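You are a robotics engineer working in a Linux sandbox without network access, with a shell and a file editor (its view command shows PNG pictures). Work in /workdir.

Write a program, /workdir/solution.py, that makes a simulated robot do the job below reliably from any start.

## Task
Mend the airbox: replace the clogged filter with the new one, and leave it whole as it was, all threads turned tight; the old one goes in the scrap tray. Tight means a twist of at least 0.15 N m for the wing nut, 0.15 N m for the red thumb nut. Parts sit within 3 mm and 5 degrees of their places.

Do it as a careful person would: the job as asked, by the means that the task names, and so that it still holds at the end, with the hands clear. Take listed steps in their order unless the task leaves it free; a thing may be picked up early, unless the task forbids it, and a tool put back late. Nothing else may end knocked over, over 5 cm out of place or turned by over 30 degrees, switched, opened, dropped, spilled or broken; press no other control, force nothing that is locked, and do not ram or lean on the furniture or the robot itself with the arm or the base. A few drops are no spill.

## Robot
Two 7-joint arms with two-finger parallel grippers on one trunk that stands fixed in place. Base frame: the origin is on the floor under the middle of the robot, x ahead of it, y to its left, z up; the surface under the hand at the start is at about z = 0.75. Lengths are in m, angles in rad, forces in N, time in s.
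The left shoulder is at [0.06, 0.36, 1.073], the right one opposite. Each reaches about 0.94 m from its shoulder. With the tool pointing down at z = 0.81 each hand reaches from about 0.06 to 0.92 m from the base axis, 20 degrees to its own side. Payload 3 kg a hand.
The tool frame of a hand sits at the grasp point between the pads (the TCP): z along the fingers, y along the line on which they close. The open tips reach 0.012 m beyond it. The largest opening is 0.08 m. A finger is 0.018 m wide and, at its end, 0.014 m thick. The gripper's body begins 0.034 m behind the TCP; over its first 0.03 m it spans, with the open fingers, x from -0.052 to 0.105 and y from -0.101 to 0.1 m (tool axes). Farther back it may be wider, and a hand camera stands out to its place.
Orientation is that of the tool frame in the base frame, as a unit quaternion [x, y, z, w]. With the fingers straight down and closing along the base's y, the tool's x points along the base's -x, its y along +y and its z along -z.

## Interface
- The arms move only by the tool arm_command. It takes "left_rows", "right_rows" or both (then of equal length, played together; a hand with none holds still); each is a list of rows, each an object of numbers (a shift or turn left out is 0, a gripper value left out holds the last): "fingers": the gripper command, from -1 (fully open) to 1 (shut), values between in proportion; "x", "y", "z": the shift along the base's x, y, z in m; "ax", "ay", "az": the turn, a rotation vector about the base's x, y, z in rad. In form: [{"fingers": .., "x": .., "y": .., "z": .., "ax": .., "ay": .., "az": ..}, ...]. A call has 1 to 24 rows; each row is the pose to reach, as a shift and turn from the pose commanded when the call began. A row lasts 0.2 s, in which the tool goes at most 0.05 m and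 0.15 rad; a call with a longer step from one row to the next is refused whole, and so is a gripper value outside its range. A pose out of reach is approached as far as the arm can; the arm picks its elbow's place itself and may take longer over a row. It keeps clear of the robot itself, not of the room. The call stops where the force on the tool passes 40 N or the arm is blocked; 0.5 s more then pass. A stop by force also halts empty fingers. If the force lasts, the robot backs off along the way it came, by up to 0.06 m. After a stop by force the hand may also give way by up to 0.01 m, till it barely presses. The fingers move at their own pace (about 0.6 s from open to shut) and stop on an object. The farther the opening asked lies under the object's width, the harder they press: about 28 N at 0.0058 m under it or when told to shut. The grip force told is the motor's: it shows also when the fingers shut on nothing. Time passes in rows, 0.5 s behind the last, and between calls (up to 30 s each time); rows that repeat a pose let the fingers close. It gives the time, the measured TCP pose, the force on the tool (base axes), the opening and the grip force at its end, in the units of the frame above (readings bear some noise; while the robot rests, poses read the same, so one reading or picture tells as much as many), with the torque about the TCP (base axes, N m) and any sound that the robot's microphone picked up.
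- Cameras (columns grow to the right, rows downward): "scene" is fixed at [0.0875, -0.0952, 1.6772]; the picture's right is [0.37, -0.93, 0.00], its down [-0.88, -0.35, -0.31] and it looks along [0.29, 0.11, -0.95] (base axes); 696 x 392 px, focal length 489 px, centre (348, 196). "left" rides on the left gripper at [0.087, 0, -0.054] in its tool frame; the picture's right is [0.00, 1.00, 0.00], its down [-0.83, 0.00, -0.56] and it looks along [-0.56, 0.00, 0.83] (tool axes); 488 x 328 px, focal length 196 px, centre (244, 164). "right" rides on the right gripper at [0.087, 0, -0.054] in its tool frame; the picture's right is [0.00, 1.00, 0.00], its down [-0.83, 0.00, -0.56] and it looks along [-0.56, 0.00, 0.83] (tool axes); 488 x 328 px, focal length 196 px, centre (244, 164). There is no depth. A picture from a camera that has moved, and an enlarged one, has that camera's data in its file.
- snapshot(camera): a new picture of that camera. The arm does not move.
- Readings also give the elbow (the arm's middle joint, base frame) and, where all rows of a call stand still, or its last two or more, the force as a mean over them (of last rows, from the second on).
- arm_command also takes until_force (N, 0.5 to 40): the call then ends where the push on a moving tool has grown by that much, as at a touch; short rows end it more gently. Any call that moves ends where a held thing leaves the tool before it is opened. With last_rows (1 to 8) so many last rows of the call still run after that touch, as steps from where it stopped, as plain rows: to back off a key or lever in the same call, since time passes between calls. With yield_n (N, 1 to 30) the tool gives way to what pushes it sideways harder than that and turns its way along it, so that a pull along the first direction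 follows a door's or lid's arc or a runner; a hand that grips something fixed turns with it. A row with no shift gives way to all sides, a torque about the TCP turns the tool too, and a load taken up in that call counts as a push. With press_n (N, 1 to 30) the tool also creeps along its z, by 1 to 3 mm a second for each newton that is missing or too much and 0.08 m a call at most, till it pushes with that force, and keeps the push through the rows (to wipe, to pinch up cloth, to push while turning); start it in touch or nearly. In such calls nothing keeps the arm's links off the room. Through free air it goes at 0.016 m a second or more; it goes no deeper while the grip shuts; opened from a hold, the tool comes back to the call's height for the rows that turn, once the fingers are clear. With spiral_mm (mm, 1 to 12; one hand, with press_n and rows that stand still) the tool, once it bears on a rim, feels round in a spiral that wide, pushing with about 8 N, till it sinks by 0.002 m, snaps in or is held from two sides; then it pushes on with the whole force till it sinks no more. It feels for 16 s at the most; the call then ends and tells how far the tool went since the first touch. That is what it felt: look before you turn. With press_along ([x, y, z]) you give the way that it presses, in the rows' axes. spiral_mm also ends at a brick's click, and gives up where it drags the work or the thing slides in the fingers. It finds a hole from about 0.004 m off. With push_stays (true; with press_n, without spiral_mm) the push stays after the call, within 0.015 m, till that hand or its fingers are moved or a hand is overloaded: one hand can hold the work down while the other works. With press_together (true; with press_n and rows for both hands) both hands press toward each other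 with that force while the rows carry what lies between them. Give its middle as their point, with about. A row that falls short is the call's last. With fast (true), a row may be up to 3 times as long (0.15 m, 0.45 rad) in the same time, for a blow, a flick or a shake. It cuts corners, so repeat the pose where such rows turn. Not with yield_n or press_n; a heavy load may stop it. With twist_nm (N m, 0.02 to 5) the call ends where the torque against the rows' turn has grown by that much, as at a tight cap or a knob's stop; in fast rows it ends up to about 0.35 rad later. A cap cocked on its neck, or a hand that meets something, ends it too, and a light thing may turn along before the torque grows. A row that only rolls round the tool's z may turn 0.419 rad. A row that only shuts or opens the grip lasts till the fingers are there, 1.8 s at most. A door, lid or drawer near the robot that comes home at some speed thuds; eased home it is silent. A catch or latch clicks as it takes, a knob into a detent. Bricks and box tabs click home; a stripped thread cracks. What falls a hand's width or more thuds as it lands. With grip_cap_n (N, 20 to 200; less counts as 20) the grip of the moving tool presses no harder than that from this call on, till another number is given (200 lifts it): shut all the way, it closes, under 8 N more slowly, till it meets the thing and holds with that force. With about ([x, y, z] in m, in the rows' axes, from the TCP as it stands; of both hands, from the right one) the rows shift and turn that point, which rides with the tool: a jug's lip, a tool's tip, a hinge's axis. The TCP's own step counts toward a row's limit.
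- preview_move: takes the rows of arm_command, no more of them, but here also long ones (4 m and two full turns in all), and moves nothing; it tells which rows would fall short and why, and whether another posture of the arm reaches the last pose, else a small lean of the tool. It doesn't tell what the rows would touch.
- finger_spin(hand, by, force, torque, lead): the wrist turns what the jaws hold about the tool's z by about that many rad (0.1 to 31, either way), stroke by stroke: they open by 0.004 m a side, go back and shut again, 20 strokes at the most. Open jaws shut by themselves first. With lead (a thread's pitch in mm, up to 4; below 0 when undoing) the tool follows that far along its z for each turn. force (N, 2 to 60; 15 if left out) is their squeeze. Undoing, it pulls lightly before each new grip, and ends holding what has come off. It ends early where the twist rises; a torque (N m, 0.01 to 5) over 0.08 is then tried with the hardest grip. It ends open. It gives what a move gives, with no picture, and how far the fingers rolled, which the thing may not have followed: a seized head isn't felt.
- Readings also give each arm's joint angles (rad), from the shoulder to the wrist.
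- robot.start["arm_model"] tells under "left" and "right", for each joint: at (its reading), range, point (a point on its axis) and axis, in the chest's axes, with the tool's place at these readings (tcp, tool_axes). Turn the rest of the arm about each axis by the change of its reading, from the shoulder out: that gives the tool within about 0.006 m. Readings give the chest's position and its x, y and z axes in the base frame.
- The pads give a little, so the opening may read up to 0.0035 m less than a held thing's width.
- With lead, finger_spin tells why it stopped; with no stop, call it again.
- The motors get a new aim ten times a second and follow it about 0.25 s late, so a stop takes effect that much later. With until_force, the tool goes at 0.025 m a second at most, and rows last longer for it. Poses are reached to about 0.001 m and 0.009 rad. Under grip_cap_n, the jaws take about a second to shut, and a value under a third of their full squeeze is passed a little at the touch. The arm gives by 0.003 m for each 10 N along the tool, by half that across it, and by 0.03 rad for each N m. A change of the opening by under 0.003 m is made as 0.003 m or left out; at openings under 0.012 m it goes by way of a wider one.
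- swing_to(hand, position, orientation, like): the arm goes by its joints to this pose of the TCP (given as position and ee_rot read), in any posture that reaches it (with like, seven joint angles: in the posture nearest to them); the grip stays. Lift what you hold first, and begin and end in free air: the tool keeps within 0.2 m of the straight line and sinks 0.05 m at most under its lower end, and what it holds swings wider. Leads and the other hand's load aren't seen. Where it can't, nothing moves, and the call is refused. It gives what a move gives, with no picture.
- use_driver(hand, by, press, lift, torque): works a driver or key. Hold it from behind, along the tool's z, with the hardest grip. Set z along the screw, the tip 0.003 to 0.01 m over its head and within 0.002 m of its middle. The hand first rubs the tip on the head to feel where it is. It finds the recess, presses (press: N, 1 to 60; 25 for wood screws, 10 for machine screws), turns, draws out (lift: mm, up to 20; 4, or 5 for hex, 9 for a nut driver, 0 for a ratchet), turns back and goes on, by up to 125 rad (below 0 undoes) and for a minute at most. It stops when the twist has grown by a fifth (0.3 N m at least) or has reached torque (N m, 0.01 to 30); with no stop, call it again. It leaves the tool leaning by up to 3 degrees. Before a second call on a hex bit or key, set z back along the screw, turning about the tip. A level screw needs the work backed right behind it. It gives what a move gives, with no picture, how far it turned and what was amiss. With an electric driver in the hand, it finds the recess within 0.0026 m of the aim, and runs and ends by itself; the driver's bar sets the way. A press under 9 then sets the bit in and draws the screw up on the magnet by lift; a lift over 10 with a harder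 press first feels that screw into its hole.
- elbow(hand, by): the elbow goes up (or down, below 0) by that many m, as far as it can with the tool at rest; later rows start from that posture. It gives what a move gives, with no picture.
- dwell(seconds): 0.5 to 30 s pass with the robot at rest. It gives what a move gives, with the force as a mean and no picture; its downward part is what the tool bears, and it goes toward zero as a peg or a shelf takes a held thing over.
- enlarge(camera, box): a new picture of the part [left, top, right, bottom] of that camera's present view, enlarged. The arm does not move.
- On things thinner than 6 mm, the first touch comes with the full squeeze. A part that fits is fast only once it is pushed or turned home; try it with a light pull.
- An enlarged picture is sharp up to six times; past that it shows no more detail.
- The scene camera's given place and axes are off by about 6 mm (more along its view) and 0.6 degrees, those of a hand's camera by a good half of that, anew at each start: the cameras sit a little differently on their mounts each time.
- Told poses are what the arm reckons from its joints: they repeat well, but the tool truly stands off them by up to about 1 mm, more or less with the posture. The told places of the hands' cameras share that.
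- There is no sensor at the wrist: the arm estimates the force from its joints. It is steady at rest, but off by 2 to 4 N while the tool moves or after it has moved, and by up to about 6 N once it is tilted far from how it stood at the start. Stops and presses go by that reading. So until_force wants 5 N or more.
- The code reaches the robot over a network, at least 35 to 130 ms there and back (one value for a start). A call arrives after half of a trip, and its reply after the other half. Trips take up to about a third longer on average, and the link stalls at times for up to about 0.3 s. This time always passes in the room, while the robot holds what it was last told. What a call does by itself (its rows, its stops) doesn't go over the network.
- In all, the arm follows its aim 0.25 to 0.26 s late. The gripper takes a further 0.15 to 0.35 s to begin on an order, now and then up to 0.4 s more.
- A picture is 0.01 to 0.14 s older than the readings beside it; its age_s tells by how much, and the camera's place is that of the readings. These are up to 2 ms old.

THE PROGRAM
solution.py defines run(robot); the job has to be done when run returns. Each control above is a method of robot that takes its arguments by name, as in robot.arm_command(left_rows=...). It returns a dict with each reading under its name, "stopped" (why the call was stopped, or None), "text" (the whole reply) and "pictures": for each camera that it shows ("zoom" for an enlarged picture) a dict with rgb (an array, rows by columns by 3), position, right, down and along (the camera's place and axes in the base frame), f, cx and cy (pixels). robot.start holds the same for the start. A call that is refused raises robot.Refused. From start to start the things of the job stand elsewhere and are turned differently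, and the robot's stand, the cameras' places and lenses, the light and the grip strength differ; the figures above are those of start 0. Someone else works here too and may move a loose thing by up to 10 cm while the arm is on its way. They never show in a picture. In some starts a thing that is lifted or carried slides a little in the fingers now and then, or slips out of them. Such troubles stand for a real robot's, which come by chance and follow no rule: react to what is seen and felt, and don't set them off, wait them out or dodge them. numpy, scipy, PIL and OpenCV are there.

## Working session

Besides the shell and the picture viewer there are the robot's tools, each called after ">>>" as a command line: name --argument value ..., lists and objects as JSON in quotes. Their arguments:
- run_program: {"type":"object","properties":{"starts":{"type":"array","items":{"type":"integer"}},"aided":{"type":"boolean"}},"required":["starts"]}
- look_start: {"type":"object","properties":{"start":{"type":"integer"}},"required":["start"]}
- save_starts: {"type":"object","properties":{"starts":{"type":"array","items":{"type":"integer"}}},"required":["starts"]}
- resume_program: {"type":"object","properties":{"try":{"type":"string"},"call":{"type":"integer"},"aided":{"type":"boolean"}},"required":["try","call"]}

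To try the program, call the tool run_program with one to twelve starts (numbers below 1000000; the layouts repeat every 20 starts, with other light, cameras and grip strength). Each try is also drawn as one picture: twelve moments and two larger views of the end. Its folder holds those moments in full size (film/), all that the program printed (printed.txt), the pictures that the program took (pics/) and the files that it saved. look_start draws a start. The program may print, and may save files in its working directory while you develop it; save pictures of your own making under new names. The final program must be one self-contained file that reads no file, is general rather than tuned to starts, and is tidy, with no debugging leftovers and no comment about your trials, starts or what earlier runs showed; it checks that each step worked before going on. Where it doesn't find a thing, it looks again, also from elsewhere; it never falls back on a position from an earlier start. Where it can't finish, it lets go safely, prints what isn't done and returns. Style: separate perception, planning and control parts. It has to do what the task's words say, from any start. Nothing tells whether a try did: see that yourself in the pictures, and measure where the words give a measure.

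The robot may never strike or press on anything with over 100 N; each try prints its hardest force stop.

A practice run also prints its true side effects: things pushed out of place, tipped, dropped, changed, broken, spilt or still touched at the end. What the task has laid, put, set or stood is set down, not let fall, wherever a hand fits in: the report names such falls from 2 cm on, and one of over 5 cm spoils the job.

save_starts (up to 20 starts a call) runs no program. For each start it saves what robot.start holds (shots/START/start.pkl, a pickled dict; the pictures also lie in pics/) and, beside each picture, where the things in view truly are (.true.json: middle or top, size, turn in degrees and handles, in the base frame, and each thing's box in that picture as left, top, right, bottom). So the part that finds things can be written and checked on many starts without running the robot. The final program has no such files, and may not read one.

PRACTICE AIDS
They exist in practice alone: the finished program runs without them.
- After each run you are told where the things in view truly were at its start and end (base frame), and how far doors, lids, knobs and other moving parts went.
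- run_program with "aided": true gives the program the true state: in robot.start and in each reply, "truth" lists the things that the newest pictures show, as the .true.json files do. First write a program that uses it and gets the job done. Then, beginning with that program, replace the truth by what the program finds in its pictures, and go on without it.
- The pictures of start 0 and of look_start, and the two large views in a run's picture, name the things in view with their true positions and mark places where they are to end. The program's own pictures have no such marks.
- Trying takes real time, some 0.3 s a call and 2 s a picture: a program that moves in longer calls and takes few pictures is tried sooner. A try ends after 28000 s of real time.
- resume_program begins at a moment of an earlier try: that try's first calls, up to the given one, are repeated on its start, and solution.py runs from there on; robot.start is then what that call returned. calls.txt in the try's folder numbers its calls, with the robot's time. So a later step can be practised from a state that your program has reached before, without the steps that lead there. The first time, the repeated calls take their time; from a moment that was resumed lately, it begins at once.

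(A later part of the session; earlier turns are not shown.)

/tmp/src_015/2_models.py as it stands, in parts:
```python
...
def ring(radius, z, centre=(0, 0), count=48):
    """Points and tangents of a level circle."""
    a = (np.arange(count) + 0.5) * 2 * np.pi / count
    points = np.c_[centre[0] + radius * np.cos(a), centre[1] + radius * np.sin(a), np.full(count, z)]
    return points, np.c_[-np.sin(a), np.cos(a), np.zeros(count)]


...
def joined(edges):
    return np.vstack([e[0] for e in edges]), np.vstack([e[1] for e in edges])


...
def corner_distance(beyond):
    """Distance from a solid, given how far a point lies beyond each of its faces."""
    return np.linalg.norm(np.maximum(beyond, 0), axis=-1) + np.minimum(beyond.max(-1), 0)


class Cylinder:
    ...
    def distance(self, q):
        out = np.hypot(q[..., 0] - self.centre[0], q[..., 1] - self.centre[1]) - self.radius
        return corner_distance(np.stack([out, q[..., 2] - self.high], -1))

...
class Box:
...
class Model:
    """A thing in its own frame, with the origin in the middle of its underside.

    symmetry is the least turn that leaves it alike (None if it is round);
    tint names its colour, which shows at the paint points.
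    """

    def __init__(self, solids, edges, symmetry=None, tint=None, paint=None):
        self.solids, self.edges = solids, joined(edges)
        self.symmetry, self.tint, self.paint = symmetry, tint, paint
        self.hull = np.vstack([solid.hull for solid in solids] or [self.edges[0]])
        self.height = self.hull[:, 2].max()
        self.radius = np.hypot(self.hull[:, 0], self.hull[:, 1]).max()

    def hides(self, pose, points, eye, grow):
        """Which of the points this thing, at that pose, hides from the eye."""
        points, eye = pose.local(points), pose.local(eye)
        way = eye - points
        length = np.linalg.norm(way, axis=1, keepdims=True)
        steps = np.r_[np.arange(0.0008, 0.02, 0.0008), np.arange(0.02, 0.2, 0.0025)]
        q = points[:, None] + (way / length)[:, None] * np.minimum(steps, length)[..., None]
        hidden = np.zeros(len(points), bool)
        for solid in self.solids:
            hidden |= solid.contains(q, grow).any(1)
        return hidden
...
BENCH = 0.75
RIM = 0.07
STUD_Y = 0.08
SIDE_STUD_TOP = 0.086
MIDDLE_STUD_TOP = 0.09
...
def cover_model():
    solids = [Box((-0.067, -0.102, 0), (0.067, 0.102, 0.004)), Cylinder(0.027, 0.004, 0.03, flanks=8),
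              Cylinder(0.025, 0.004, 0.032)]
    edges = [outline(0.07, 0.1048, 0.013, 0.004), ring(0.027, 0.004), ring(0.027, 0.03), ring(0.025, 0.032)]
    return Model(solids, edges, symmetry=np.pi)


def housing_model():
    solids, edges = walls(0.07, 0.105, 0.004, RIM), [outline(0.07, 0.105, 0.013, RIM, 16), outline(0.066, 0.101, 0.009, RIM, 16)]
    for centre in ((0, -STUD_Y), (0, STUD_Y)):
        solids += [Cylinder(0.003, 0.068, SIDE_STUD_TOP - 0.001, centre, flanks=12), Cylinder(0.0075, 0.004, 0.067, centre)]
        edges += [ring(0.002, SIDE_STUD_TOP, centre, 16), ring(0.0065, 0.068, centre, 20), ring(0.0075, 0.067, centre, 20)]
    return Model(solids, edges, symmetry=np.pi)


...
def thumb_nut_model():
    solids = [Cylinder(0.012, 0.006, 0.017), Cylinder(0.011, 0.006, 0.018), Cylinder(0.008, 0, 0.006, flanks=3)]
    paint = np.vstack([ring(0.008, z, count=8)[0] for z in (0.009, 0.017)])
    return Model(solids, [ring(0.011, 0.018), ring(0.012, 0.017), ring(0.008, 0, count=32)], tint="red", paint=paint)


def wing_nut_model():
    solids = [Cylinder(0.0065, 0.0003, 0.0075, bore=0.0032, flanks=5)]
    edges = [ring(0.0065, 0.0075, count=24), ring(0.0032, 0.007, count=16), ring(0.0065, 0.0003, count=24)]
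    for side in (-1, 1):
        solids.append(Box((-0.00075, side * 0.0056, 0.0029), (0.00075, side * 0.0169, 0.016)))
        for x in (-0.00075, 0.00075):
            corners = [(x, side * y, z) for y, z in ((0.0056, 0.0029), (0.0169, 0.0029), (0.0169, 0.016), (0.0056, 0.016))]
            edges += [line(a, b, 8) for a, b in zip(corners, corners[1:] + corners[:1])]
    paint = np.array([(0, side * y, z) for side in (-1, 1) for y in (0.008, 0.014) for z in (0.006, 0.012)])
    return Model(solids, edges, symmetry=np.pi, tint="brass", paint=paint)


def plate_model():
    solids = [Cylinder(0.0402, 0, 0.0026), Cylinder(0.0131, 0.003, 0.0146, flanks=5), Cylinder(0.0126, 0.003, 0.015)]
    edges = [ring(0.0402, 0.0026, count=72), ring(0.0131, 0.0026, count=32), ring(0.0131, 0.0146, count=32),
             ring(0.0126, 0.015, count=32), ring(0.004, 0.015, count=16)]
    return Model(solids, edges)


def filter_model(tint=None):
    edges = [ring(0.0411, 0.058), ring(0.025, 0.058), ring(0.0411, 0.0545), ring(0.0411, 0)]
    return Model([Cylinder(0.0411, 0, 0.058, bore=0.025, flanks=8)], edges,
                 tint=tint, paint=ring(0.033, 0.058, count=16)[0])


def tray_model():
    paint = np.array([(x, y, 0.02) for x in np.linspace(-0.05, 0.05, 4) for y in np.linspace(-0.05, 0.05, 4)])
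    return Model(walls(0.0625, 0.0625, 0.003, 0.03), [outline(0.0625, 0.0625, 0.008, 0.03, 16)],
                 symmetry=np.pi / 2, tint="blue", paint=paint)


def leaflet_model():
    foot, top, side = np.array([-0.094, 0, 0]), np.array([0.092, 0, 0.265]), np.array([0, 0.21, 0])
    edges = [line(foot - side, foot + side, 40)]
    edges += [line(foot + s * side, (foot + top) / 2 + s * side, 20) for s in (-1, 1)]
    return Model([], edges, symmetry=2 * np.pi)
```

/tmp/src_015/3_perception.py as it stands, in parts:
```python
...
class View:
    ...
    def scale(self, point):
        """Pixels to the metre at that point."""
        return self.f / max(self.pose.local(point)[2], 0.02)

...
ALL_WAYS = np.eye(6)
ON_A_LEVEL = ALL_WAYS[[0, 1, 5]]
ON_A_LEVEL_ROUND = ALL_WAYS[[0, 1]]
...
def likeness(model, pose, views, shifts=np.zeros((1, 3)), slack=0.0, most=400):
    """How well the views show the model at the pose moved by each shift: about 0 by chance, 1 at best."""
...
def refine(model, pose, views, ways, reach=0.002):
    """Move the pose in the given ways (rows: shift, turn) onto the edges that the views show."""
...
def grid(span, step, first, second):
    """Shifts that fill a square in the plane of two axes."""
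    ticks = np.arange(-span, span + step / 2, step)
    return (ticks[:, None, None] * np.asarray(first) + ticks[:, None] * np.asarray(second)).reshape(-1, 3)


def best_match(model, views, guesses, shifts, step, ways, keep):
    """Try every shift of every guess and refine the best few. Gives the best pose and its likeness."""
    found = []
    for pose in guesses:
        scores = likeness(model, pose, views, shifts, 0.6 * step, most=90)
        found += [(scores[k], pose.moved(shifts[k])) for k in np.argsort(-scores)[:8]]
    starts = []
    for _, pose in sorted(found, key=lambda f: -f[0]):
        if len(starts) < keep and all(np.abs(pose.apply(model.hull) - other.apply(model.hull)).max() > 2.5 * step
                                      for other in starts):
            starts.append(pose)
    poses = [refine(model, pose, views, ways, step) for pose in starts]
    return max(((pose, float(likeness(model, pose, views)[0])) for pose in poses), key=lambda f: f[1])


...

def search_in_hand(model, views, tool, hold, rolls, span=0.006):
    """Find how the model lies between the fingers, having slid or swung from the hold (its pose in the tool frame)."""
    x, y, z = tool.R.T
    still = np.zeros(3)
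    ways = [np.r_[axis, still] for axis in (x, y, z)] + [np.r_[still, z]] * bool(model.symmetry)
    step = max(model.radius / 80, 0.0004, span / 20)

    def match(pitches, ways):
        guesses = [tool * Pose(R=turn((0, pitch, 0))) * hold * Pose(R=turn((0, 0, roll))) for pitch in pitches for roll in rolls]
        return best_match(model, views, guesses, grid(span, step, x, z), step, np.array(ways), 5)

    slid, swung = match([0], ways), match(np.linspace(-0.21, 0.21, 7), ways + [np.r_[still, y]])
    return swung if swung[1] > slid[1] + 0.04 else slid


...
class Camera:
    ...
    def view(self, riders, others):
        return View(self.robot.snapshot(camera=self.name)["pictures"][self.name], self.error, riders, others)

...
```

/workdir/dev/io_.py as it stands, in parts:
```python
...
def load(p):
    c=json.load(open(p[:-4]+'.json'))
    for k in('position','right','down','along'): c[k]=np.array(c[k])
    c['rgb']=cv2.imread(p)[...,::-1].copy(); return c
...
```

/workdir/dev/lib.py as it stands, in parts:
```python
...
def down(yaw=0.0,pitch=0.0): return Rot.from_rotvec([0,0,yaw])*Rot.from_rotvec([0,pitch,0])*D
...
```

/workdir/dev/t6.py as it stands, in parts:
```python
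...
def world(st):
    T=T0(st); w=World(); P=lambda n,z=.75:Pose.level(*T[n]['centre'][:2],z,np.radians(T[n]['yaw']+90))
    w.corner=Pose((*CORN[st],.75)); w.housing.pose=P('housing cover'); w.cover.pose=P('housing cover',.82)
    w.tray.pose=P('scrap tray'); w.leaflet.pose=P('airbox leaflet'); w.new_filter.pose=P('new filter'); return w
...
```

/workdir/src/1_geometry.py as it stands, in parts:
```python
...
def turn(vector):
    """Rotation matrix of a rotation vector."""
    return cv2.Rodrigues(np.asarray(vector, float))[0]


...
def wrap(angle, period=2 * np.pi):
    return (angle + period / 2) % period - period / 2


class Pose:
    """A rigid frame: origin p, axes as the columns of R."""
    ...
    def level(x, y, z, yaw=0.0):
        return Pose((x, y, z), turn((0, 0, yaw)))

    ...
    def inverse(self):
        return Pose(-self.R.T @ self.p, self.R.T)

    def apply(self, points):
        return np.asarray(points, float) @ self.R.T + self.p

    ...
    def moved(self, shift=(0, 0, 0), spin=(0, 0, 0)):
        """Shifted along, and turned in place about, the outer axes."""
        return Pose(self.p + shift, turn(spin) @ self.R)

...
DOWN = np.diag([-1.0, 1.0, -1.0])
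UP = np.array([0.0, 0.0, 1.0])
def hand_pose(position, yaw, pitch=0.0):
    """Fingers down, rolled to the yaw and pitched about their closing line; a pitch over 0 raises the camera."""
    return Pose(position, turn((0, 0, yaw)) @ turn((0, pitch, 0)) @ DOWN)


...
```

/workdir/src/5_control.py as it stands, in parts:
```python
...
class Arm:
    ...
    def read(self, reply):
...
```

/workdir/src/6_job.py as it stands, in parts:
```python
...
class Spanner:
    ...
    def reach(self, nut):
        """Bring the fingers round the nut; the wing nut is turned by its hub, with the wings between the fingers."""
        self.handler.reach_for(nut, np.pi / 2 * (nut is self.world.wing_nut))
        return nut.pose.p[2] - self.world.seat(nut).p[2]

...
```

```bash
cd /workdir && rm -rf /tmp/src_023 && cp -r src /tmp/src_023
python3 - <<'E'
def sub(path, a, b):
    s=open(path).read(); assert s.count(a)==1, (path,a,s.count(a)); open(path,'w').write(s.replace(a,b))
M='src/2_models.py'; P='src/3_perception.py'
sub(M,"return corner_distance(np.stack([out, q[..., 2] - self.high], -1))","return corner_distance(np.stack([out, np.maximum(q[..., 2] - self.high, self.low - q[..., 2])], -1))")
sub(M,'''    tint names its colour, which shows at the paint points.
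    """

    def __init__(self, solids, edges, symmetry=None, tint=None, paint=None):
        self.solids, self.edges = solids, joined(edges)
''','''    tint names its colour, which shows at the paint points;
    rests are the ways in which it may lie after a fall: (tilt, roll about its own axis, headings to try).
    """

    def __init__(self, solids, edges, symmetry=None, tint=None, paint=None, rests=()):
        self.solids, self.edges, self.rests = solids, joined(edges), rests
''')
sub(M,'''        self.radius = np.hypot(self.hull[:, 0], self.hull[:, 1]).max()
''','''        self.radius = np.hypot(self.hull[:, 0], self.hull[:, 1]).max()
        self.middle = self.height / 2 * UP

    def lowest(self, pose):
        return pose.apply(self.hull)[:, 2].min()

    def lying_at(self, point, rests):
        """Poses with the middle at the point, for each of the rests."""
        attitudes = [turn(2 * np.pi * k / count * UP) @ turn((0, tilt, 0)) @ turn(roll * UP)
                     for tilt, roll, count in rests for k in range(count)]
        return [Pose(point - axes @ self.middle, axes) for axes in attitudes]
''')
sub(M,'''    return Model(solids, edges, symmetry=np.pi)


def housing''','''    rests = [(0, 0, 72)] + [(tilt, roll, 48) for tilt in (0.2, 0.45) for roll in (0, np.pi / 2)]
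    return Model(solids, edges, symmetry=np.pi, rests=rests)


def housing''')
sub(M,'''    solids = [Cylinder(0.012, 0.006, 0.017), Cylinder(0.011, 0.006, 0.018), Cylinder(0.008, 0, 0.006, flanks=3)]
    paint = np.vstack([ring(0.008, z, count=8)[0] for z in (0.009, 0.017)])
    return Model(solids, [ring(0.011, 0.018), ring(0.012, 0.017), ring(0.008, 0, count=32)], tint="red", paint=paint)''',
'''    solids = [Cylinder(0.012, 0.006, 0.017, flanks=8), Cylinder(0.011, 0.006, 0.018), Cylinder(0.008, 0, 0.006, flanks=5)]
    edges = [ring(0.011, 0.018), ring(0.012, 0.017), ring(0.012, 0.006), ring(0.008, 0, count=32)]
    paint = np.vstack([ring(0.008, z, count=8)[0] for z in (0.009, 0.017)])
    return Model(solids, edges, tint="red", paint=paint, rests=[(0, 0, 1), (np.pi / 2, 0, 24), (np.pi, 0, 1)])''')
sub(M,'''    return Model(solids, edges, symmetry=np.pi, tint="brass", paint=paint)''','''    rests = [(0, 0, 24), (2.16, 0, 24)] + [(np.pi / 2, roll, 24) for roll in (-0.38, 0, 0.38)]
    return Model(solids, edges, symmetry=np.pi, tint="brass", paint=paint, rests=rests)''')
sub(M,'''    return Model(solids, edges)


def filter''','''    return Model(solids, edges, rests=[(0, 0, 1), (0.2, 0, 8), (0.4, 0, 12), (0.6, 0, 16)])


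def filter''')
sub(M,'''edges,
                 tint=tint, paint=ring(0.033, 0.058, count=16)[0])''','''edges, tint=tint,
                 paint=ring(0.033, 0.058, count=16)[0], rests=[(0, 0, 1), (0.25, 0, 8), (np.pi / 2, 0, 36)])''')
sub(M,"edges = [ring(0.0411, 0.058), ring(0.025, 0.058), ring(0.0411, 0.0545), ring(0.0411, 0)]","edges = [ring(0.0411, 0.058), ring(0.025, 0.058), ring(0.0411, 0.0545), ring(0.0411, 0)]")
s=open(P).read(); i=s.index('def best_match'); k=s.index('def search_in_hand')
s=s[:i]+'''def best_match(model, views, guesses, shifts, step, ways, keep, allowed=lambda pose: True):
    """Try every shift of every guess and refine the best few that are allowed. Gives the best pose and its likeness."""
    found = []
    for pose in guesses:
        scores = likeness(model, pose, views, shifts, 0.6 * step, most=90)
        found += [(scores[k], pose.moved(shifts[k])) for k in np.argsort(-scores)[:8]]
    starts = []
    for _, pose in sorted(found, key=lambda f: -f[0]):
        if len(starts) < keep and all(np.abs(pose.apply(model.hull) - other.apply(model.hull)).max() > 2.5 * step
                                      for other in starts) and allowed(pose):
            starts.append(pose)
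    poses = [refine(model, pose, views, ways, step) for pose in starts]
    return max(((pose, float(likeness(model, pose, views)[0])) for pose in poses), key=lambda f: f[1], default=(guesses[0], 0.0))


def tiled(views, guesses, span, step):
    """Guesses and shifts that cover the level square round each guess, in tiles over which the model looks alike."""
    distance = min(np.linalg.norm(view.pose.p - guesses[0].p) for view in views)
    tiles = int(np.ceil(span / (0.2 * distance)))
    middles = (2 * np.arange(tiles) + 1 - tiles) * span / tiles
    return [guess.moved((x, y, 0)) for x, y, guess in product(middles, middles, guesses)], grid(span / tiles, step, (1, 0, 0), (0, 1, 0))


def search(model, views, guess, span, swing=np.pi, step=None, keep=3):
    """Find the model on the level of the guess, within span of it and turned by swing at most."""
    step = step or max(model.radius / 25, 2 / max(view.scale(guess.p) for view in views), span / 40)
    angles = [0.0]
    if model.symmetry:
        swing = min(swing, model.symmetry / 2)
        angles = np.linspace(-swing, swing, 2 * int(np.ceil(swing * model.radius / step / 1.5)) + 1)
    guesses, shifts = tiled(views, [guess.moved(spin=(0, 0, angle)) for angle in angles], span, step)
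    return best_match(model, views, guesses, shifts, step, ON_A_LEVEL if model.symmetry else ON_A_LEVEL_ROUND, keep)


def search_lying(model, views, point, rests, span, heights, step, allowed):
    """Find the model in one of the rests, with its middle within span of the point and at one of the heights over it."""
    guesses, shifts = tiled(views, model.lying_at(point, rests), span, step)
    shifts = np.vstack([shifts + height * UP for height in heights])
    return best_match(model, views, guesses, shifts, step, ALL_WAYS, 12, allowed)


'''+s[k:]
open(P,'w').write(s)
E
cat > src/4_planning.py <<'E'
# ----------------------------------------------------------------------------
# Planning. A place of the hand is (x, y, z, yaw, pitch).
# ----------------------------------------------------------------------------

SHOULDER = np.array([0.06, -0.36])
WRIST = 0.207  # behind the TCP
REACH = (0.275, 0.79)  # of the wrist from the shoulder, seen from above
EASY_REACH = (0.335, 0.75)
LAST_JOINT = (-3.45, 1.9)
LEANS = (-0.58, 0.88)  # the pitches at which the hand clears a flat top that its fingertips touch
CAMERA = np.array([0.087, 0, -0.054])  # in the tool frame
HOVER = 0.045
# The motorbike's crash bar, from the bench's front left corner; heights are over the bench.
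CRASH_BAR = np.array([(0.45, -0.71, 0.195), (0.38, -0.745, 0.196), (0.335, -0.81, 0.22), (0.26, -0.86, 0.26),
                      (0.195, -0.91, 0.32), (0.167, -0.90, 0.41), (0.175, -0.886, 0.48), (0.217, -0.877, 0.53),
                      (0.29, -0.87, 0.555), (0.49, -0.85, 0.55)])


class Thing:
    """Something on the bench, and where it was last seen. The hand keeps clear of its bulk."""

    def __init__(self, name, model, bulk=None):
        self.name, self.model, self.bulk = name, model, bulk or model.solids
        self.pose = None

    def distance(self, points, pose=None):
        local = (pose or self.pose).local(points)
        return np.min([solid.distance(local) for solid in self.bulk], axis=0)

    @property
    def middle(self):
        return self.pose.apply(self.model.middle)


class Part(Thing):
    """A thing that has a seat in the housing. With the TCP grip_z over its underside, the jaws go from ready to width."""

    def __init__(self, name, model, seat, grip_z, ready, width):
        super().__init__(name, model)
        self.seat, self.grip_z, self.ready, self.width = seat, grip_z, ready, width

    @property
    def spread(self):
        """Is it held from inside?"""
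        return self.ready < self.width

    def usual_hold(self):
        """Its pose in the tool frame when it is taken just right."""
        return Pose((0, 0, self.grip_z), DOWN)


class Slope:
    """The leaflet's leaning face, and all behind it."""

    @staticmethod
    def distance(q):
        ahead = -0.818 * (q[..., 0] + 0.094) + 0.575 * q[..., 2]
        return corner_distance(np.stack([ahead, np.abs(q[..., 1]) - 0.21, q[..., 2] - 0.265], -1))


class World:
    """All that is known about the bench: what stands where, what is in the box and what is in the hand."""

    def __init__(self):
        self.corner = None
        studs = [Cylinder(0.005, 0, top, (0, y)) for y, top in ((-STUD_Y, SIDE_STUD_TOP), (0, MIDDLE_STUD_TOP), (STUD_Y, SIDE_STUD_TOP))]
        self.housing = Thing("housing", housing_model(),
                             [Box((-0.072, -0.105, 0), (0.072, 0.105, RIM)), Box((-0.098, -0.08, 0), (0.098, 0.08, 0.055))] + studs)
        self.tray = Thing("scrap tray", tray_model())
        self.leaflet = Thing("leaflet", leaflet_model(), [Slope()])
        self.cover = Part("cover", cover_model(), (0, 0, RIM), 0.02, 0.074, 0.054)
        self.thumb_nuts = [Part(f"{side} thumb nut", thumb_nut_model(), (0, y, 0.074), 0.016, 0.036, 0.023)
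                           for side, y in (("right", -STUD_Y), ("left", STUD_Y))]
        self.wing_nut = Part("wing nut", wing_nut_model(), (0, 0, 0.077), 0.0155, 0.046, 0.0333)
        self.plate = Part("end plate", plate_model(), (0, 0, 0.062), 0.017, 0.044, 0.0253)
        self.old_filter = Part("clogged filter", filter_model(), (0, 0, 0.004), 0.059, 0.011, 0.021)
        self.new_filter = Part("new filter", filter_model("yellow"), (0, 0, 0.004), 0.059, 0.011, 0.021)
        self.nuts = [*self.thumb_nuts, self.wing_nut]
        self.parts = [*self.nuts, self.cover, self.plate, self.old_filter, self.new_filter]
        self.inside = []
        self.held = self.hold = None

    @property
    def box(self):
        """What tells the box's place: the cover while it is on, else the housing."""
        return self.cover if self.cover in self.inside else self.housing

    def obstacles(self, but=None):
        """(thing, pose) of all that stands somewhere."""
        return [(thing, thing.pose) for thing in [self.housing, self.tray, self.leaflet] + self.parts
                if thing.pose is not None and thing is not but]

    def crash_bar(self):
        return self.corner.apply(np.vstack([np.linspace(a, b, 3) for a, b in zip(CRASH_BAR, CRASH_BAR[1:])]))

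    def seat(self, part):
        return self.housing.pose * Pose(part.seat)

    def stud_tip(self, part):
        """The tip of the stud that the part goes onto; for the cover, the point between two of them."""
        side = part is self.cover or part in self.thumb_nuts
        return np.r_[self.seat(part).p[:2], BENCH + (SIDE_STUD_TOP if side else MIDDLE_STUD_TOP)]

    def on_its_stud(self, part):
        slack = 0.022 if part.spread else 0.004
        tip = self.stud_tip(part)
        return part.pose.tilt < 0.2 and np.linalg.norm((part.pose.p - tip)[:2]) < slack and part.pose.p[2] < tip[2]

    def first_hit(self, eye, target, but):
        """The first point on the way from the eye to the target that lies on a thing, and that thing; else the target and None."""
        points = np.linspace(eye, target, 150)
        touches = [(thing.distance(points, pose) < 0.002, thing) for thing, pose in self.obstacles(but)]
        k, thing = min(((touch.argmax(), thing) for touch, thing in touches if touch.any()), key=lambda hit: hit[0], default=(-1, None))
        return points[k], thing

    def has_room_for(self, part, point):
        """Could the part's middle be at the point: on the bench, and in no other part?"""
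        x, y, z = self.corner.local(point)
        return x > -0.02 and y < 0.02 and z > -0.01 and all(
            thing.distance(point, pose) > 0 and np.linalg.norm(thing.middle - point) > 0.3 * thing.model.height
            for thing, pose in self.obstacles(part) if thing is not self.housing)

    def put_inside(self, part, pose=None):
        part.pose = pose or self.seat(part)
        self.inside.append(part)

    def update(self, thing, pose):
        """Note where a thing stands. The housing and the parts in it go together."""
        if thing is self.housing or thing is self.box:
            housing = Pose.level(*pose.p[:2], BENCH, self.housing.pose.yaw + wrap(pose.yaw - self.housing.pose.yaw, np.pi))
            for part in self.inside:
                part.pose = housing * self.housing.pose.inverse() * part.pose
            self.housing.pose = housing
        if thing is not self.housing:
            thing.pose = pose

    def take(self, part, hold):
        """The part is in the fingers from now on, at the pose hold in the tool frame."""
        self.held, self.hold, part.pose = part, hold, None
        if part in self.inside:
            self.inside.remove(part)


def hand_axes(places):
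    return Rotation.from_euler("ZY", places[..., 3:]).as_matrix() @ DOWN


def raised(places, height):
    return np.asarray(places, float) + (0, 0, height, 0, 0)


def backed(places, distance):
    """The places moved back along the fingers."""
    return np.concatenate([places[..., :3] - distance * hand_axes(places)[..., 2], places[..., 3:]], -1)


def tip_depth(pitch):
    """How far the fingertips reach under the TCP."""
    return 0.012 * np.cos(pitch) + 0.009 * np.abs(np.sin(pitch))


def upright_pitch(hold):
    """The hand's pitch at which a part in that hold stands upright."""
    axis = DOWN @ hold.R[:, 2]
    return -np.arctan2(axis[0], axis[2])


def hand_balls(opening, load=None, hold=None):
    """Balls (tool frame: x, y, z, radius) that fill the hand, the wrist and the points of a load."""
    balls = [(x, side * (opening / 2 + out), z, radius) for side in (-1, 1) for x in (-0.003, 0.003)
             for out, z, radius in ((0.007, 0.005, 0.0075), (0.01, -0.008, 0.01), (0.016, -0.022, 0.012))]
    across = (-0.1, -0.066, -0.033, 0, 0.033, 0.066, 0.1)
    balls += [(x, y, z, 0.0) for y in across for x, z in ((-0.033, -0.034), (0, -0.034), (0.033, -0.034), (-0.053, -0.048), (-0.053, -0.085), (0.04, -0.085))]
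    balls += [(x, y, z, 0.0) for y in (-0.022, 0.022) for x, z in ((0.062, -0.039), (0.09, -0.044), (0.105, -0.058), (0.105, -0.085))]
    balls += [(0, 0, z, radius) for z, radius in ((-0.14, 0.085), (-0.2, 0.07), (-0.26, 0.075), (-0.33, 0.075))]
    if load is not None:
        low, high = load.model.hull.min(0), load.model.hull.max(0)
        xs, ys = (np.linspace(a, b, int((b - a) / 0.025) + 2) for a, b in zip(low[:2], high[:2]))
        points = np.array([(x, y, 0) for x in xs for y in ys])
        points[:, :2] *= np.minimum(1, load.model.radius / (np.linalg.norm(points, axis=1) + 1e-9))[:, None]
        balls += [(*p, 0.0) for p in (hold or load.usual_hold()).apply(points)]
    return np.array(balls)


def wrist_from_shoulder(places):
    return backed(places, WRIST)[..., :2] - SHOULDER


def within_reach(places):
    """Can the arm stand at each place without stretching out, folding up, flipping its wrist or rolling to a limit?"""
    way, fingers = wrist_from_shoulder(places), hand_axes(places)[:, :2, 2]
    radius = np.linalg.norm(way, axis=1)
    outward = (fingers * way).sum(1) / radius
    leftward = (fingers[:, 1] * way[:, 0] - fingers[:, 0] * way[:, 1]) / radius
    bend = 0.15 + 1.3 * (radius - REACH[0]) - outward
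    roll = np.arctan2(way[:, 1], way[:, 0]) - places[:, 3]
    rolls = np.array([roll, roll - np.arctan2(leftward, bend)])
    return (radius > REACH[0]) & (radius < REACH[1]) & (bend > 0) & (rolls.min(0) > LAST_JOINT[0]) & (rolls.max(0) < LAST_JOINT[1])


def clearance(world, obstacles, balls, places):
    """The least gap between the hand at each place and anything that it must not touch; -1 out of reach."""
    gaps = np.full(len(places), -1.0)
    reached = within_reach(places) if len(places) else []
    if not np.any(reached):
        return gaps
    points = places[reached, None, :3] + balls[:, :3] @ hand_axes(places[reached]).transpose(0, 2, 1)
    body = balls[:, 2] < -0.03
    near = np.where(body, 3 * (points[..., 2] - BENCH), 1.0)
    for thing, pose in obstacles:
        close = np.linalg.norm(places[reached, :2] - pose.p[:2], axis=1) < thing.model.radius + 0.22
        near[close] = np.minimum(near[close], thing.distance(points[close], pose))
    near[:, body] = np.minimum(near[:, body], cKDTree(world.crash_bar()).query(points[:, body])[0] - 0.026)
    gaps[reached] = (near - balls[:, 3]).min(1)
    return gaps


def least_clearance(world, obstacles, balls, stages):
    """For each of several ways, the least clearance at its stages; stages[k] holds the k-th place of every way."""
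    gaps = clearance(world, obstacles, balls, stages[0])
    for places in stages[1:]:
        free = gaps > 0
        gaps[free] = np.minimum(gaps[free], clearance(world, obstacles, balls, places[free]))
    return gaps


def along(corners):
    """Close-set places on the lines through the corners."""
    return np.vstack([np.linspace(a, b, int(max(np.linalg.norm((b - a)[:3]) / 0.012, np.abs(b - a)[3:].max() / 0.12)) + 2)
                      for a, b in zip(corners, corners[1:])])


def route(world, obstacles, balls, start, goal, margin=0.015):
    """Places from start to goal, as low as is safe: up, across and down. None if there is no way."""
    start, goal = np.array(start, float), np.array(goal, float)
    across = np.array([start[1] - goal[1], goal[0] - start[0], 0, 0, 0])
    across /= np.linalg.norm(across) + 1e-9
    heights = np.arange(max(start[2], goal[2]), max(start[2], goal[2], BENCH + 0.27) + 0.001, 0.012)
    for end in (start, goal):
        gaps = clearance(world, obstacles, balls, np.array([np.r_[end[:2], z, end[3:]] for z in heights]).reshape(-1, 5))
        blocked = (gaps < 0) & (np.cumsum(gaps >= 0) > 0 if end is start else True)
        heights = heights[np.cumsum(blocked) == 0]
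    leaning = abs(start[4]) + abs(goal[4]) > 0.15 or abs(start[3] - goal[3]) > 1
    options = [(z + 0.7 * abs(bend) + 0.03 * abs(turned - 0.5), z, bend, turned) for z in heights
               for bend in (0, -0.04, 0.04, -0.08, 0.08, -0.14, 0.14) for turned in ((0.5, 0, 1) if leaning else (0.5,))]
    best = (-np.inf, None)
    for _, z, bend, turned in sorted(options):
        middle = np.r_[((start + goal) / 2 + bend * across)[:3], (start + turned * (goal - start))[3:]]
        corners = [np.r_[c[:2], z, c[3:]] for c in ([start, goal] if bend == 0 and turned == 0.5 else [start, middle, goal])]
        gap = clearance(world, obstacles, balls, along(corners)[1:]).min()
        if gap >= margin:
            return corners + [goal]
        best = max(best, (gap - 0.001 * abs(bend) - 0.001 * z, corners + [goal]), key=lambda b: b[0])
    return best[1] if best[0] > 0.001 else None


def free_air(world):
    """A high place before the box at which the upper arm leans well back."""
    way = world.housing.pose.p[:2] - SHOULDER
    return np.r_[SHOULDER + 0.39 * way / np.linalg.norm(way), BENCH + 0.24, 0, 0]


def grip_place(part, yaw, pitch):
    """The hand's place round the part, with the fingertips clear of what it lies on."""
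    point = part.pose.apply(part.grip_z * UP)
    return np.r_[point[:2], max(point[2], part.model.lowest(part.pose) + tip_depth(pitch) + 0.0015), yaw, pitch]


def grip_yaws(world, part):
    """The yaws at which the fingers close square to the part's axis and suit its shape."""
    x, y, axis = part.pose.R.T
    if part is world.wing_nut:
        lines = [v for v in (y, x) if abs(v[2]) < 0.72]
    elif np.hypot(*axis[:2]) > 0.06:
        lines = [np.cross(UP, axis)]
    else:
        return part.pose.yaw + np.arange(-18, 19) * np.pi / 6
    return [np.arctan2(-v[0], v[1]) + k * np.pi for v in lines for k in range(-1, 3)]


def plan_grips(world, part, failed=()):
    """The hand's places for taking the part, with their clearances, best first.

    Best is a grip that holds the part upright under an upright hand; next best one from which it can be stood up.
    """
    if part in world.inside:
        yaw = 0.5 + wrap(part.pose.yaw - 0.5, np.pi) if part is world.wing_nut else world.housing.pose.yaw
        return [(grip_place(part, yaw, 0.0), 0.0)]
    places, costs = [], []
    for yaw in grip_yaws(world, part):
        axis = turn(-yaw * UP) @ part.pose.R[:, 2]
        tilt = np.arctan2(axis[0], axis[2])
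        for pitch in {0.0, -0.2, 0.2, -0.4, 0.4, 0.6, 0.75, *LEANS, -0.8, 1.1, 1.3, round(float(np.clip(tilt, -0.8, 1.3)), 2)}:
            lean = wrap(pitch - tilt)
            left_over = abs(lean - np.clip(lean, *LEANS))
            if abs(lean) < 0.3 if part.spread else left_over == 0 or part in world.nuts:
                twisted = wrap(yaw - part.pose.yaw, np.pi if part is world.wing_nut else 2 * np.pi)
                places.append(grip_place(part, yaw, pitch))
                costs.append(0.3 * abs(lean) + left_over + 0.002 * abs(yaw) + 0.1 * (bool(part.model.symmetry) and abs(twisted) > 0.3))
    places = np.array(places).reshape(-1, 5)
    stages = [raised(places, 0.004), backed(places, 0.025), backed(places, HOVER)]
    gaps = least_clearance(world, world.obstacles(but=part), hand_balls(part.ready), stages)
    cramped = np.maximum(0.31 - np.linalg.norm(wrist_from_shoulder(places), axis=1), 0)
    costs = np.array(costs) - np.minimum(gaps, 0.03) + 30 * np.maximum(0.006 - gaps, 0) + 2 * cramped
    for place in failed:
        costs += 0.3 * (np.abs(places - place)[:, 3:].max(1) < 0.15)
    return [(places[k], gaps[k]) for k in np.argsort(costs) if gaps[k] > 0.001]


def stands_free(world, part):
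    """Does the part stand upright on the bench, where an upright hand gets at it?"""
    grips = plan_grips(world, part)
    return part.pose.tilt < 0.05 and abs(part.pose.p[2] - BENCH) < 0.002 and bool(grips) and grips[0][0][4] == 0 and grips[0][1] > 0.008


def setting_place(part, hold, point, yaw):
    """The hand's place that sets the held part on the point, as upright as the hand can lean."""
    pitch = np.clip(upright_pitch(hold), *LEANS)
    pitch *= abs(pitch) > 0.025
    pose = hand_pose((0, 0, 0), yaw, pitch) * hold
    return np.r_[point[:2] - pose.p[:2], point[2] + max(-part.model.lowest(pose), tip_depth(pitch)), yaw, pitch]


def parking_places(world, part, hold):
    """Hand places that would set the part on the bench within easy reach, and the part's gaps to the bench's edges."""
    height, _, pitch = setting_place(part, hold, np.zeros(3), 0.0)[2:]
    twist = (hand_pose((0, 0, 0), 0, pitch) * hold).yaw
    places = np.array([(x, y, height, yaw) for x in np.arange(0.035, 0.38, 0.015) for y in np.arange(-0.9, -0.03, 0.015)
                       for yaw in np.arange(-3, 6, 0.5 if part is world.cover else 1) * np.pi / 6])
    c, s = np.abs(np.cos(places[:, 3] + twist)), np.abs(np.sin(places[:, 3] + twist))
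    half_x, half_y = np.abs(part.model.hull[:, :2]).max(0)
    edge_gap = np.minimum(places[:, 0] - np.minimum(c * half_x + s * half_y, part.model.radius),
                          -places[:, 1] - np.minimum(s * half_x + c * half_y, part.model.radius))
    places = np.c_[world.corner.apply(places[:, :3]), places[:, 3] + world.corner.yaw, np.full(len(places), pitch)]
    radius = np.linalg.norm(places[:, :2] - SHOULDER, axis=1)
    keep = (edge_gap > -0.005) & (radius > EASY_REACH[0]) & (radius < EASY_REACH[1]) & within_reach(places)
    return places[keep], edge_gap[keep], twist


def plan_parking(world, avoid=()):
    """A free spot on the bench for the held part that leaves room for larger parts still to come: the hand's place, or None."""
    box, taken = world.housing.pose, []
    to_come = [p for p in (world.cover, world.plate) if p.model.radius > world.held.model.radius and (p in world.inside or p.pose is None)]
    for part in to_come * (world.new_filter not in world.inside) + [world.held]:
        hold = world.hold if part is world.held else part.usual_hold()
        places, edge_gap, twist = parking_places(world, part, hold)
        obstacles = world.obstacles() + taken
        spots = np.c_[places[:, :2], np.full(len(places), BENCH + 0.002)]
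        room = np.min([thing.distance(spots, pose) for thing, pose in obstacles], axis=0)
        keep = (room > np.abs(part.model.hull[:, :2]).max(0).min() + 0.006) & (np.abs(world.tray.pose.local(spots)).max(1) > 0.06)
        for spot in avoid:
            keep &= np.linalg.norm(places[:, :2] - spot[:2], axis=1) > 0.07
        places, edge_gap = places[keep], edge_gap[keep]
        balls = hand_balls(part.ready, part, hold)
        gap = least_clearance(world, obstacles, balls, [raised(places, height) for height in (0.002, 0.055, 0.11)])
        way = places[:, :2] - SHOULDER
        bar_gap = cKDTree(world.crash_bar()[:, :2]).query(places[:, :2])[0]
        wanted_edge_gap = 0.02 if part is world.cover else 0.11 - part.model.radius
        cost = (0.4 * np.linalg.norm(places[:, :2] - box.p[:2], axis=1) + 400 * np.maximum(0.035 - gap, 0) ** 2
                + 40 * np.maximum(wanted_edge_gap - edge_gap, 0) ** 2 + 10 * np.maximum(0.2 - bar_gap, 0) ** 2
                + 0.015 * np.abs(wrap(places[:, 3] + twist * (part is world.cover)))
                + 0.2 * np.abs(places[:, 4] * np.cos(places[:, 3] - np.arctan2(way[:, 1], way[:, 0]))))
        for k in [k for k in np.argsort(cost) if gap[k] > 0.006][:120:6]:
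            if route(world, obstacles, balls, free_air(world), raised(places[k], HOVER)):
                if part is world.held:
                    return places[k]
                taken.append((part, Pose.level(*places[k, :2], BENCH, places[k, 3])))
                break
    return None


def plan_lookouts(world, thing, point, heights):
    """Clear hand places from which the camera looks down on the point, from well apart, best first."""
    places = np.array([(point[0] + (0.087 - ahead) * np.cos(yaw), point[1] + (0.087 - ahead) * np.sin(yaw), point[2] + height, yaw, 0.3)
                       for yaw in np.arange(-3, 7) * np.pi / 6 for height in heights for ahead in height * np.array([0, 0.45, 0.9])])
    gaps = clearance(world, world.obstacles(), hand_balls(0.05), places)
    eyes = places[:, :3] + hand_axes(places) @ CAMERA
    hidden = [np.linalg.norm(world.first_hit(eye, point, thing)[0] - point) for eye in eyes]
    cost = (np.linalg.norm(places[:, :3] - point, axis=1) / 2 + 0.01 * np.abs(places[:, 3]) - 2 * np.minimum(gaps, 0.03)
            + 3 * np.array(hidden))
    chosen = []
    for k in np.argsort(cost):
        if gaps[k] > 0.012 and all(np.linalg.norm((eyes[k] - eyes[j])[:2]) > 0.5 * heights[0] for j in chosen):
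            chosen.append(k)
    return list(places[chosen])


def plan_search(world, thing):
    """Hand places from which to look for a lost thing: round its last place, then all over the bench."""
    last = np.r_[thing.pose.p[:2], BENCH + 0.02]
    middles = world.corner.apply([(x, y, 0.02) for x in (0.08, 0.28) for y in (-0.08, -0.3, -0.52, -0.74, -0.95)])
    yield from plan_lookouts(world, thing, last, (0.2, 0.25))[:3]
    for middle in sorted(middles, key=lambda m: np.linalg.norm(m - last)):
        yield from plan_lookouts(world, thing, middle, (0.2, 0.25))[:1]


E
cat dev/t6.py | head -30
```

```text
from bundle import *; from t4 import T0; import time
CORN={0:(.23,.297),1:(.23,.3),2:(.279,.251),3:(.229,.397),4:(.38,.35),5:(.38,.347),6:(.23,.296),7:(.279,.394),8:(.33,.245),9:(.228,.2),10:(.23,.39),12:(.337,.303),13:(.335,.2)}
CORN[9]=(.228,.35)
def world(st):
    T=T0(st); w=World(); P=lambda n,z=.75:Pose.level(*T[n]['centre'][:2],z,np.radians(T[n]['yaw']+90))
    w.corner=Pose((*CORN[st],.75)); w.housing.pose=P('housing cover'); w.cover.pose=P('housing cover',.82)
    w.tray.pose=P('scrap tray'); w.leaflet.pose=P('airbox leaflet'); w.new_filter.pose=P('new filter'); return w
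def plot(w,spots,label=''):
    im=np.full((230,420,3),255,np.uint8); px=lambda p:np.c_[(0.5-np.atleast_2d(p)[:,1])*300,(0.92-np.atleast_2d(p)[:,0])*300].astype(np.int32)
    cv2.polylines(im,[px(w.corner.apply([(.6,0,0),(0,0,0),(0,-1.3,0)]))],0,(0,0,0)); cv2.polylines(im,[px(w.corner.apply(CRASH_BAR))],0,(200,0,0),3)
    for r in REACH: cv2.circle(im,tuple(px(SHOULDER)[0].tolist()),int(r*300),(180,180,180))
    for t,p in w.obstacles(): cv2.polylines(im,[cv2.convexHull(px(p.apply(t.model.hull)))],1,(0,0,255))
    for t,s in spots.items():
        p=Pose.level(*s); cv2.fillConvexPoly(im,cv2.convexHull(px(p.apply(t.model.hull))),(0,160,0)); cv2.polylines(im,[px(p.apply([(0,0,0),(-.04,0,0)]))],0,(255,0,255))
    cv2.putText(im,label,(3,15),0,.5,(0,0,0)); return im
if __name__=='__main__':
    ims=[]
    for st in CORN:
        if st==1: continue
        w=world(st); t0=time.time(); sp=plan_parking(w,w.parts[:5]); ims.append(plot(w,sp,f'{st} n={len(sp)} {time.time()-t0:.1f}s'))
    save(ims,3)
```

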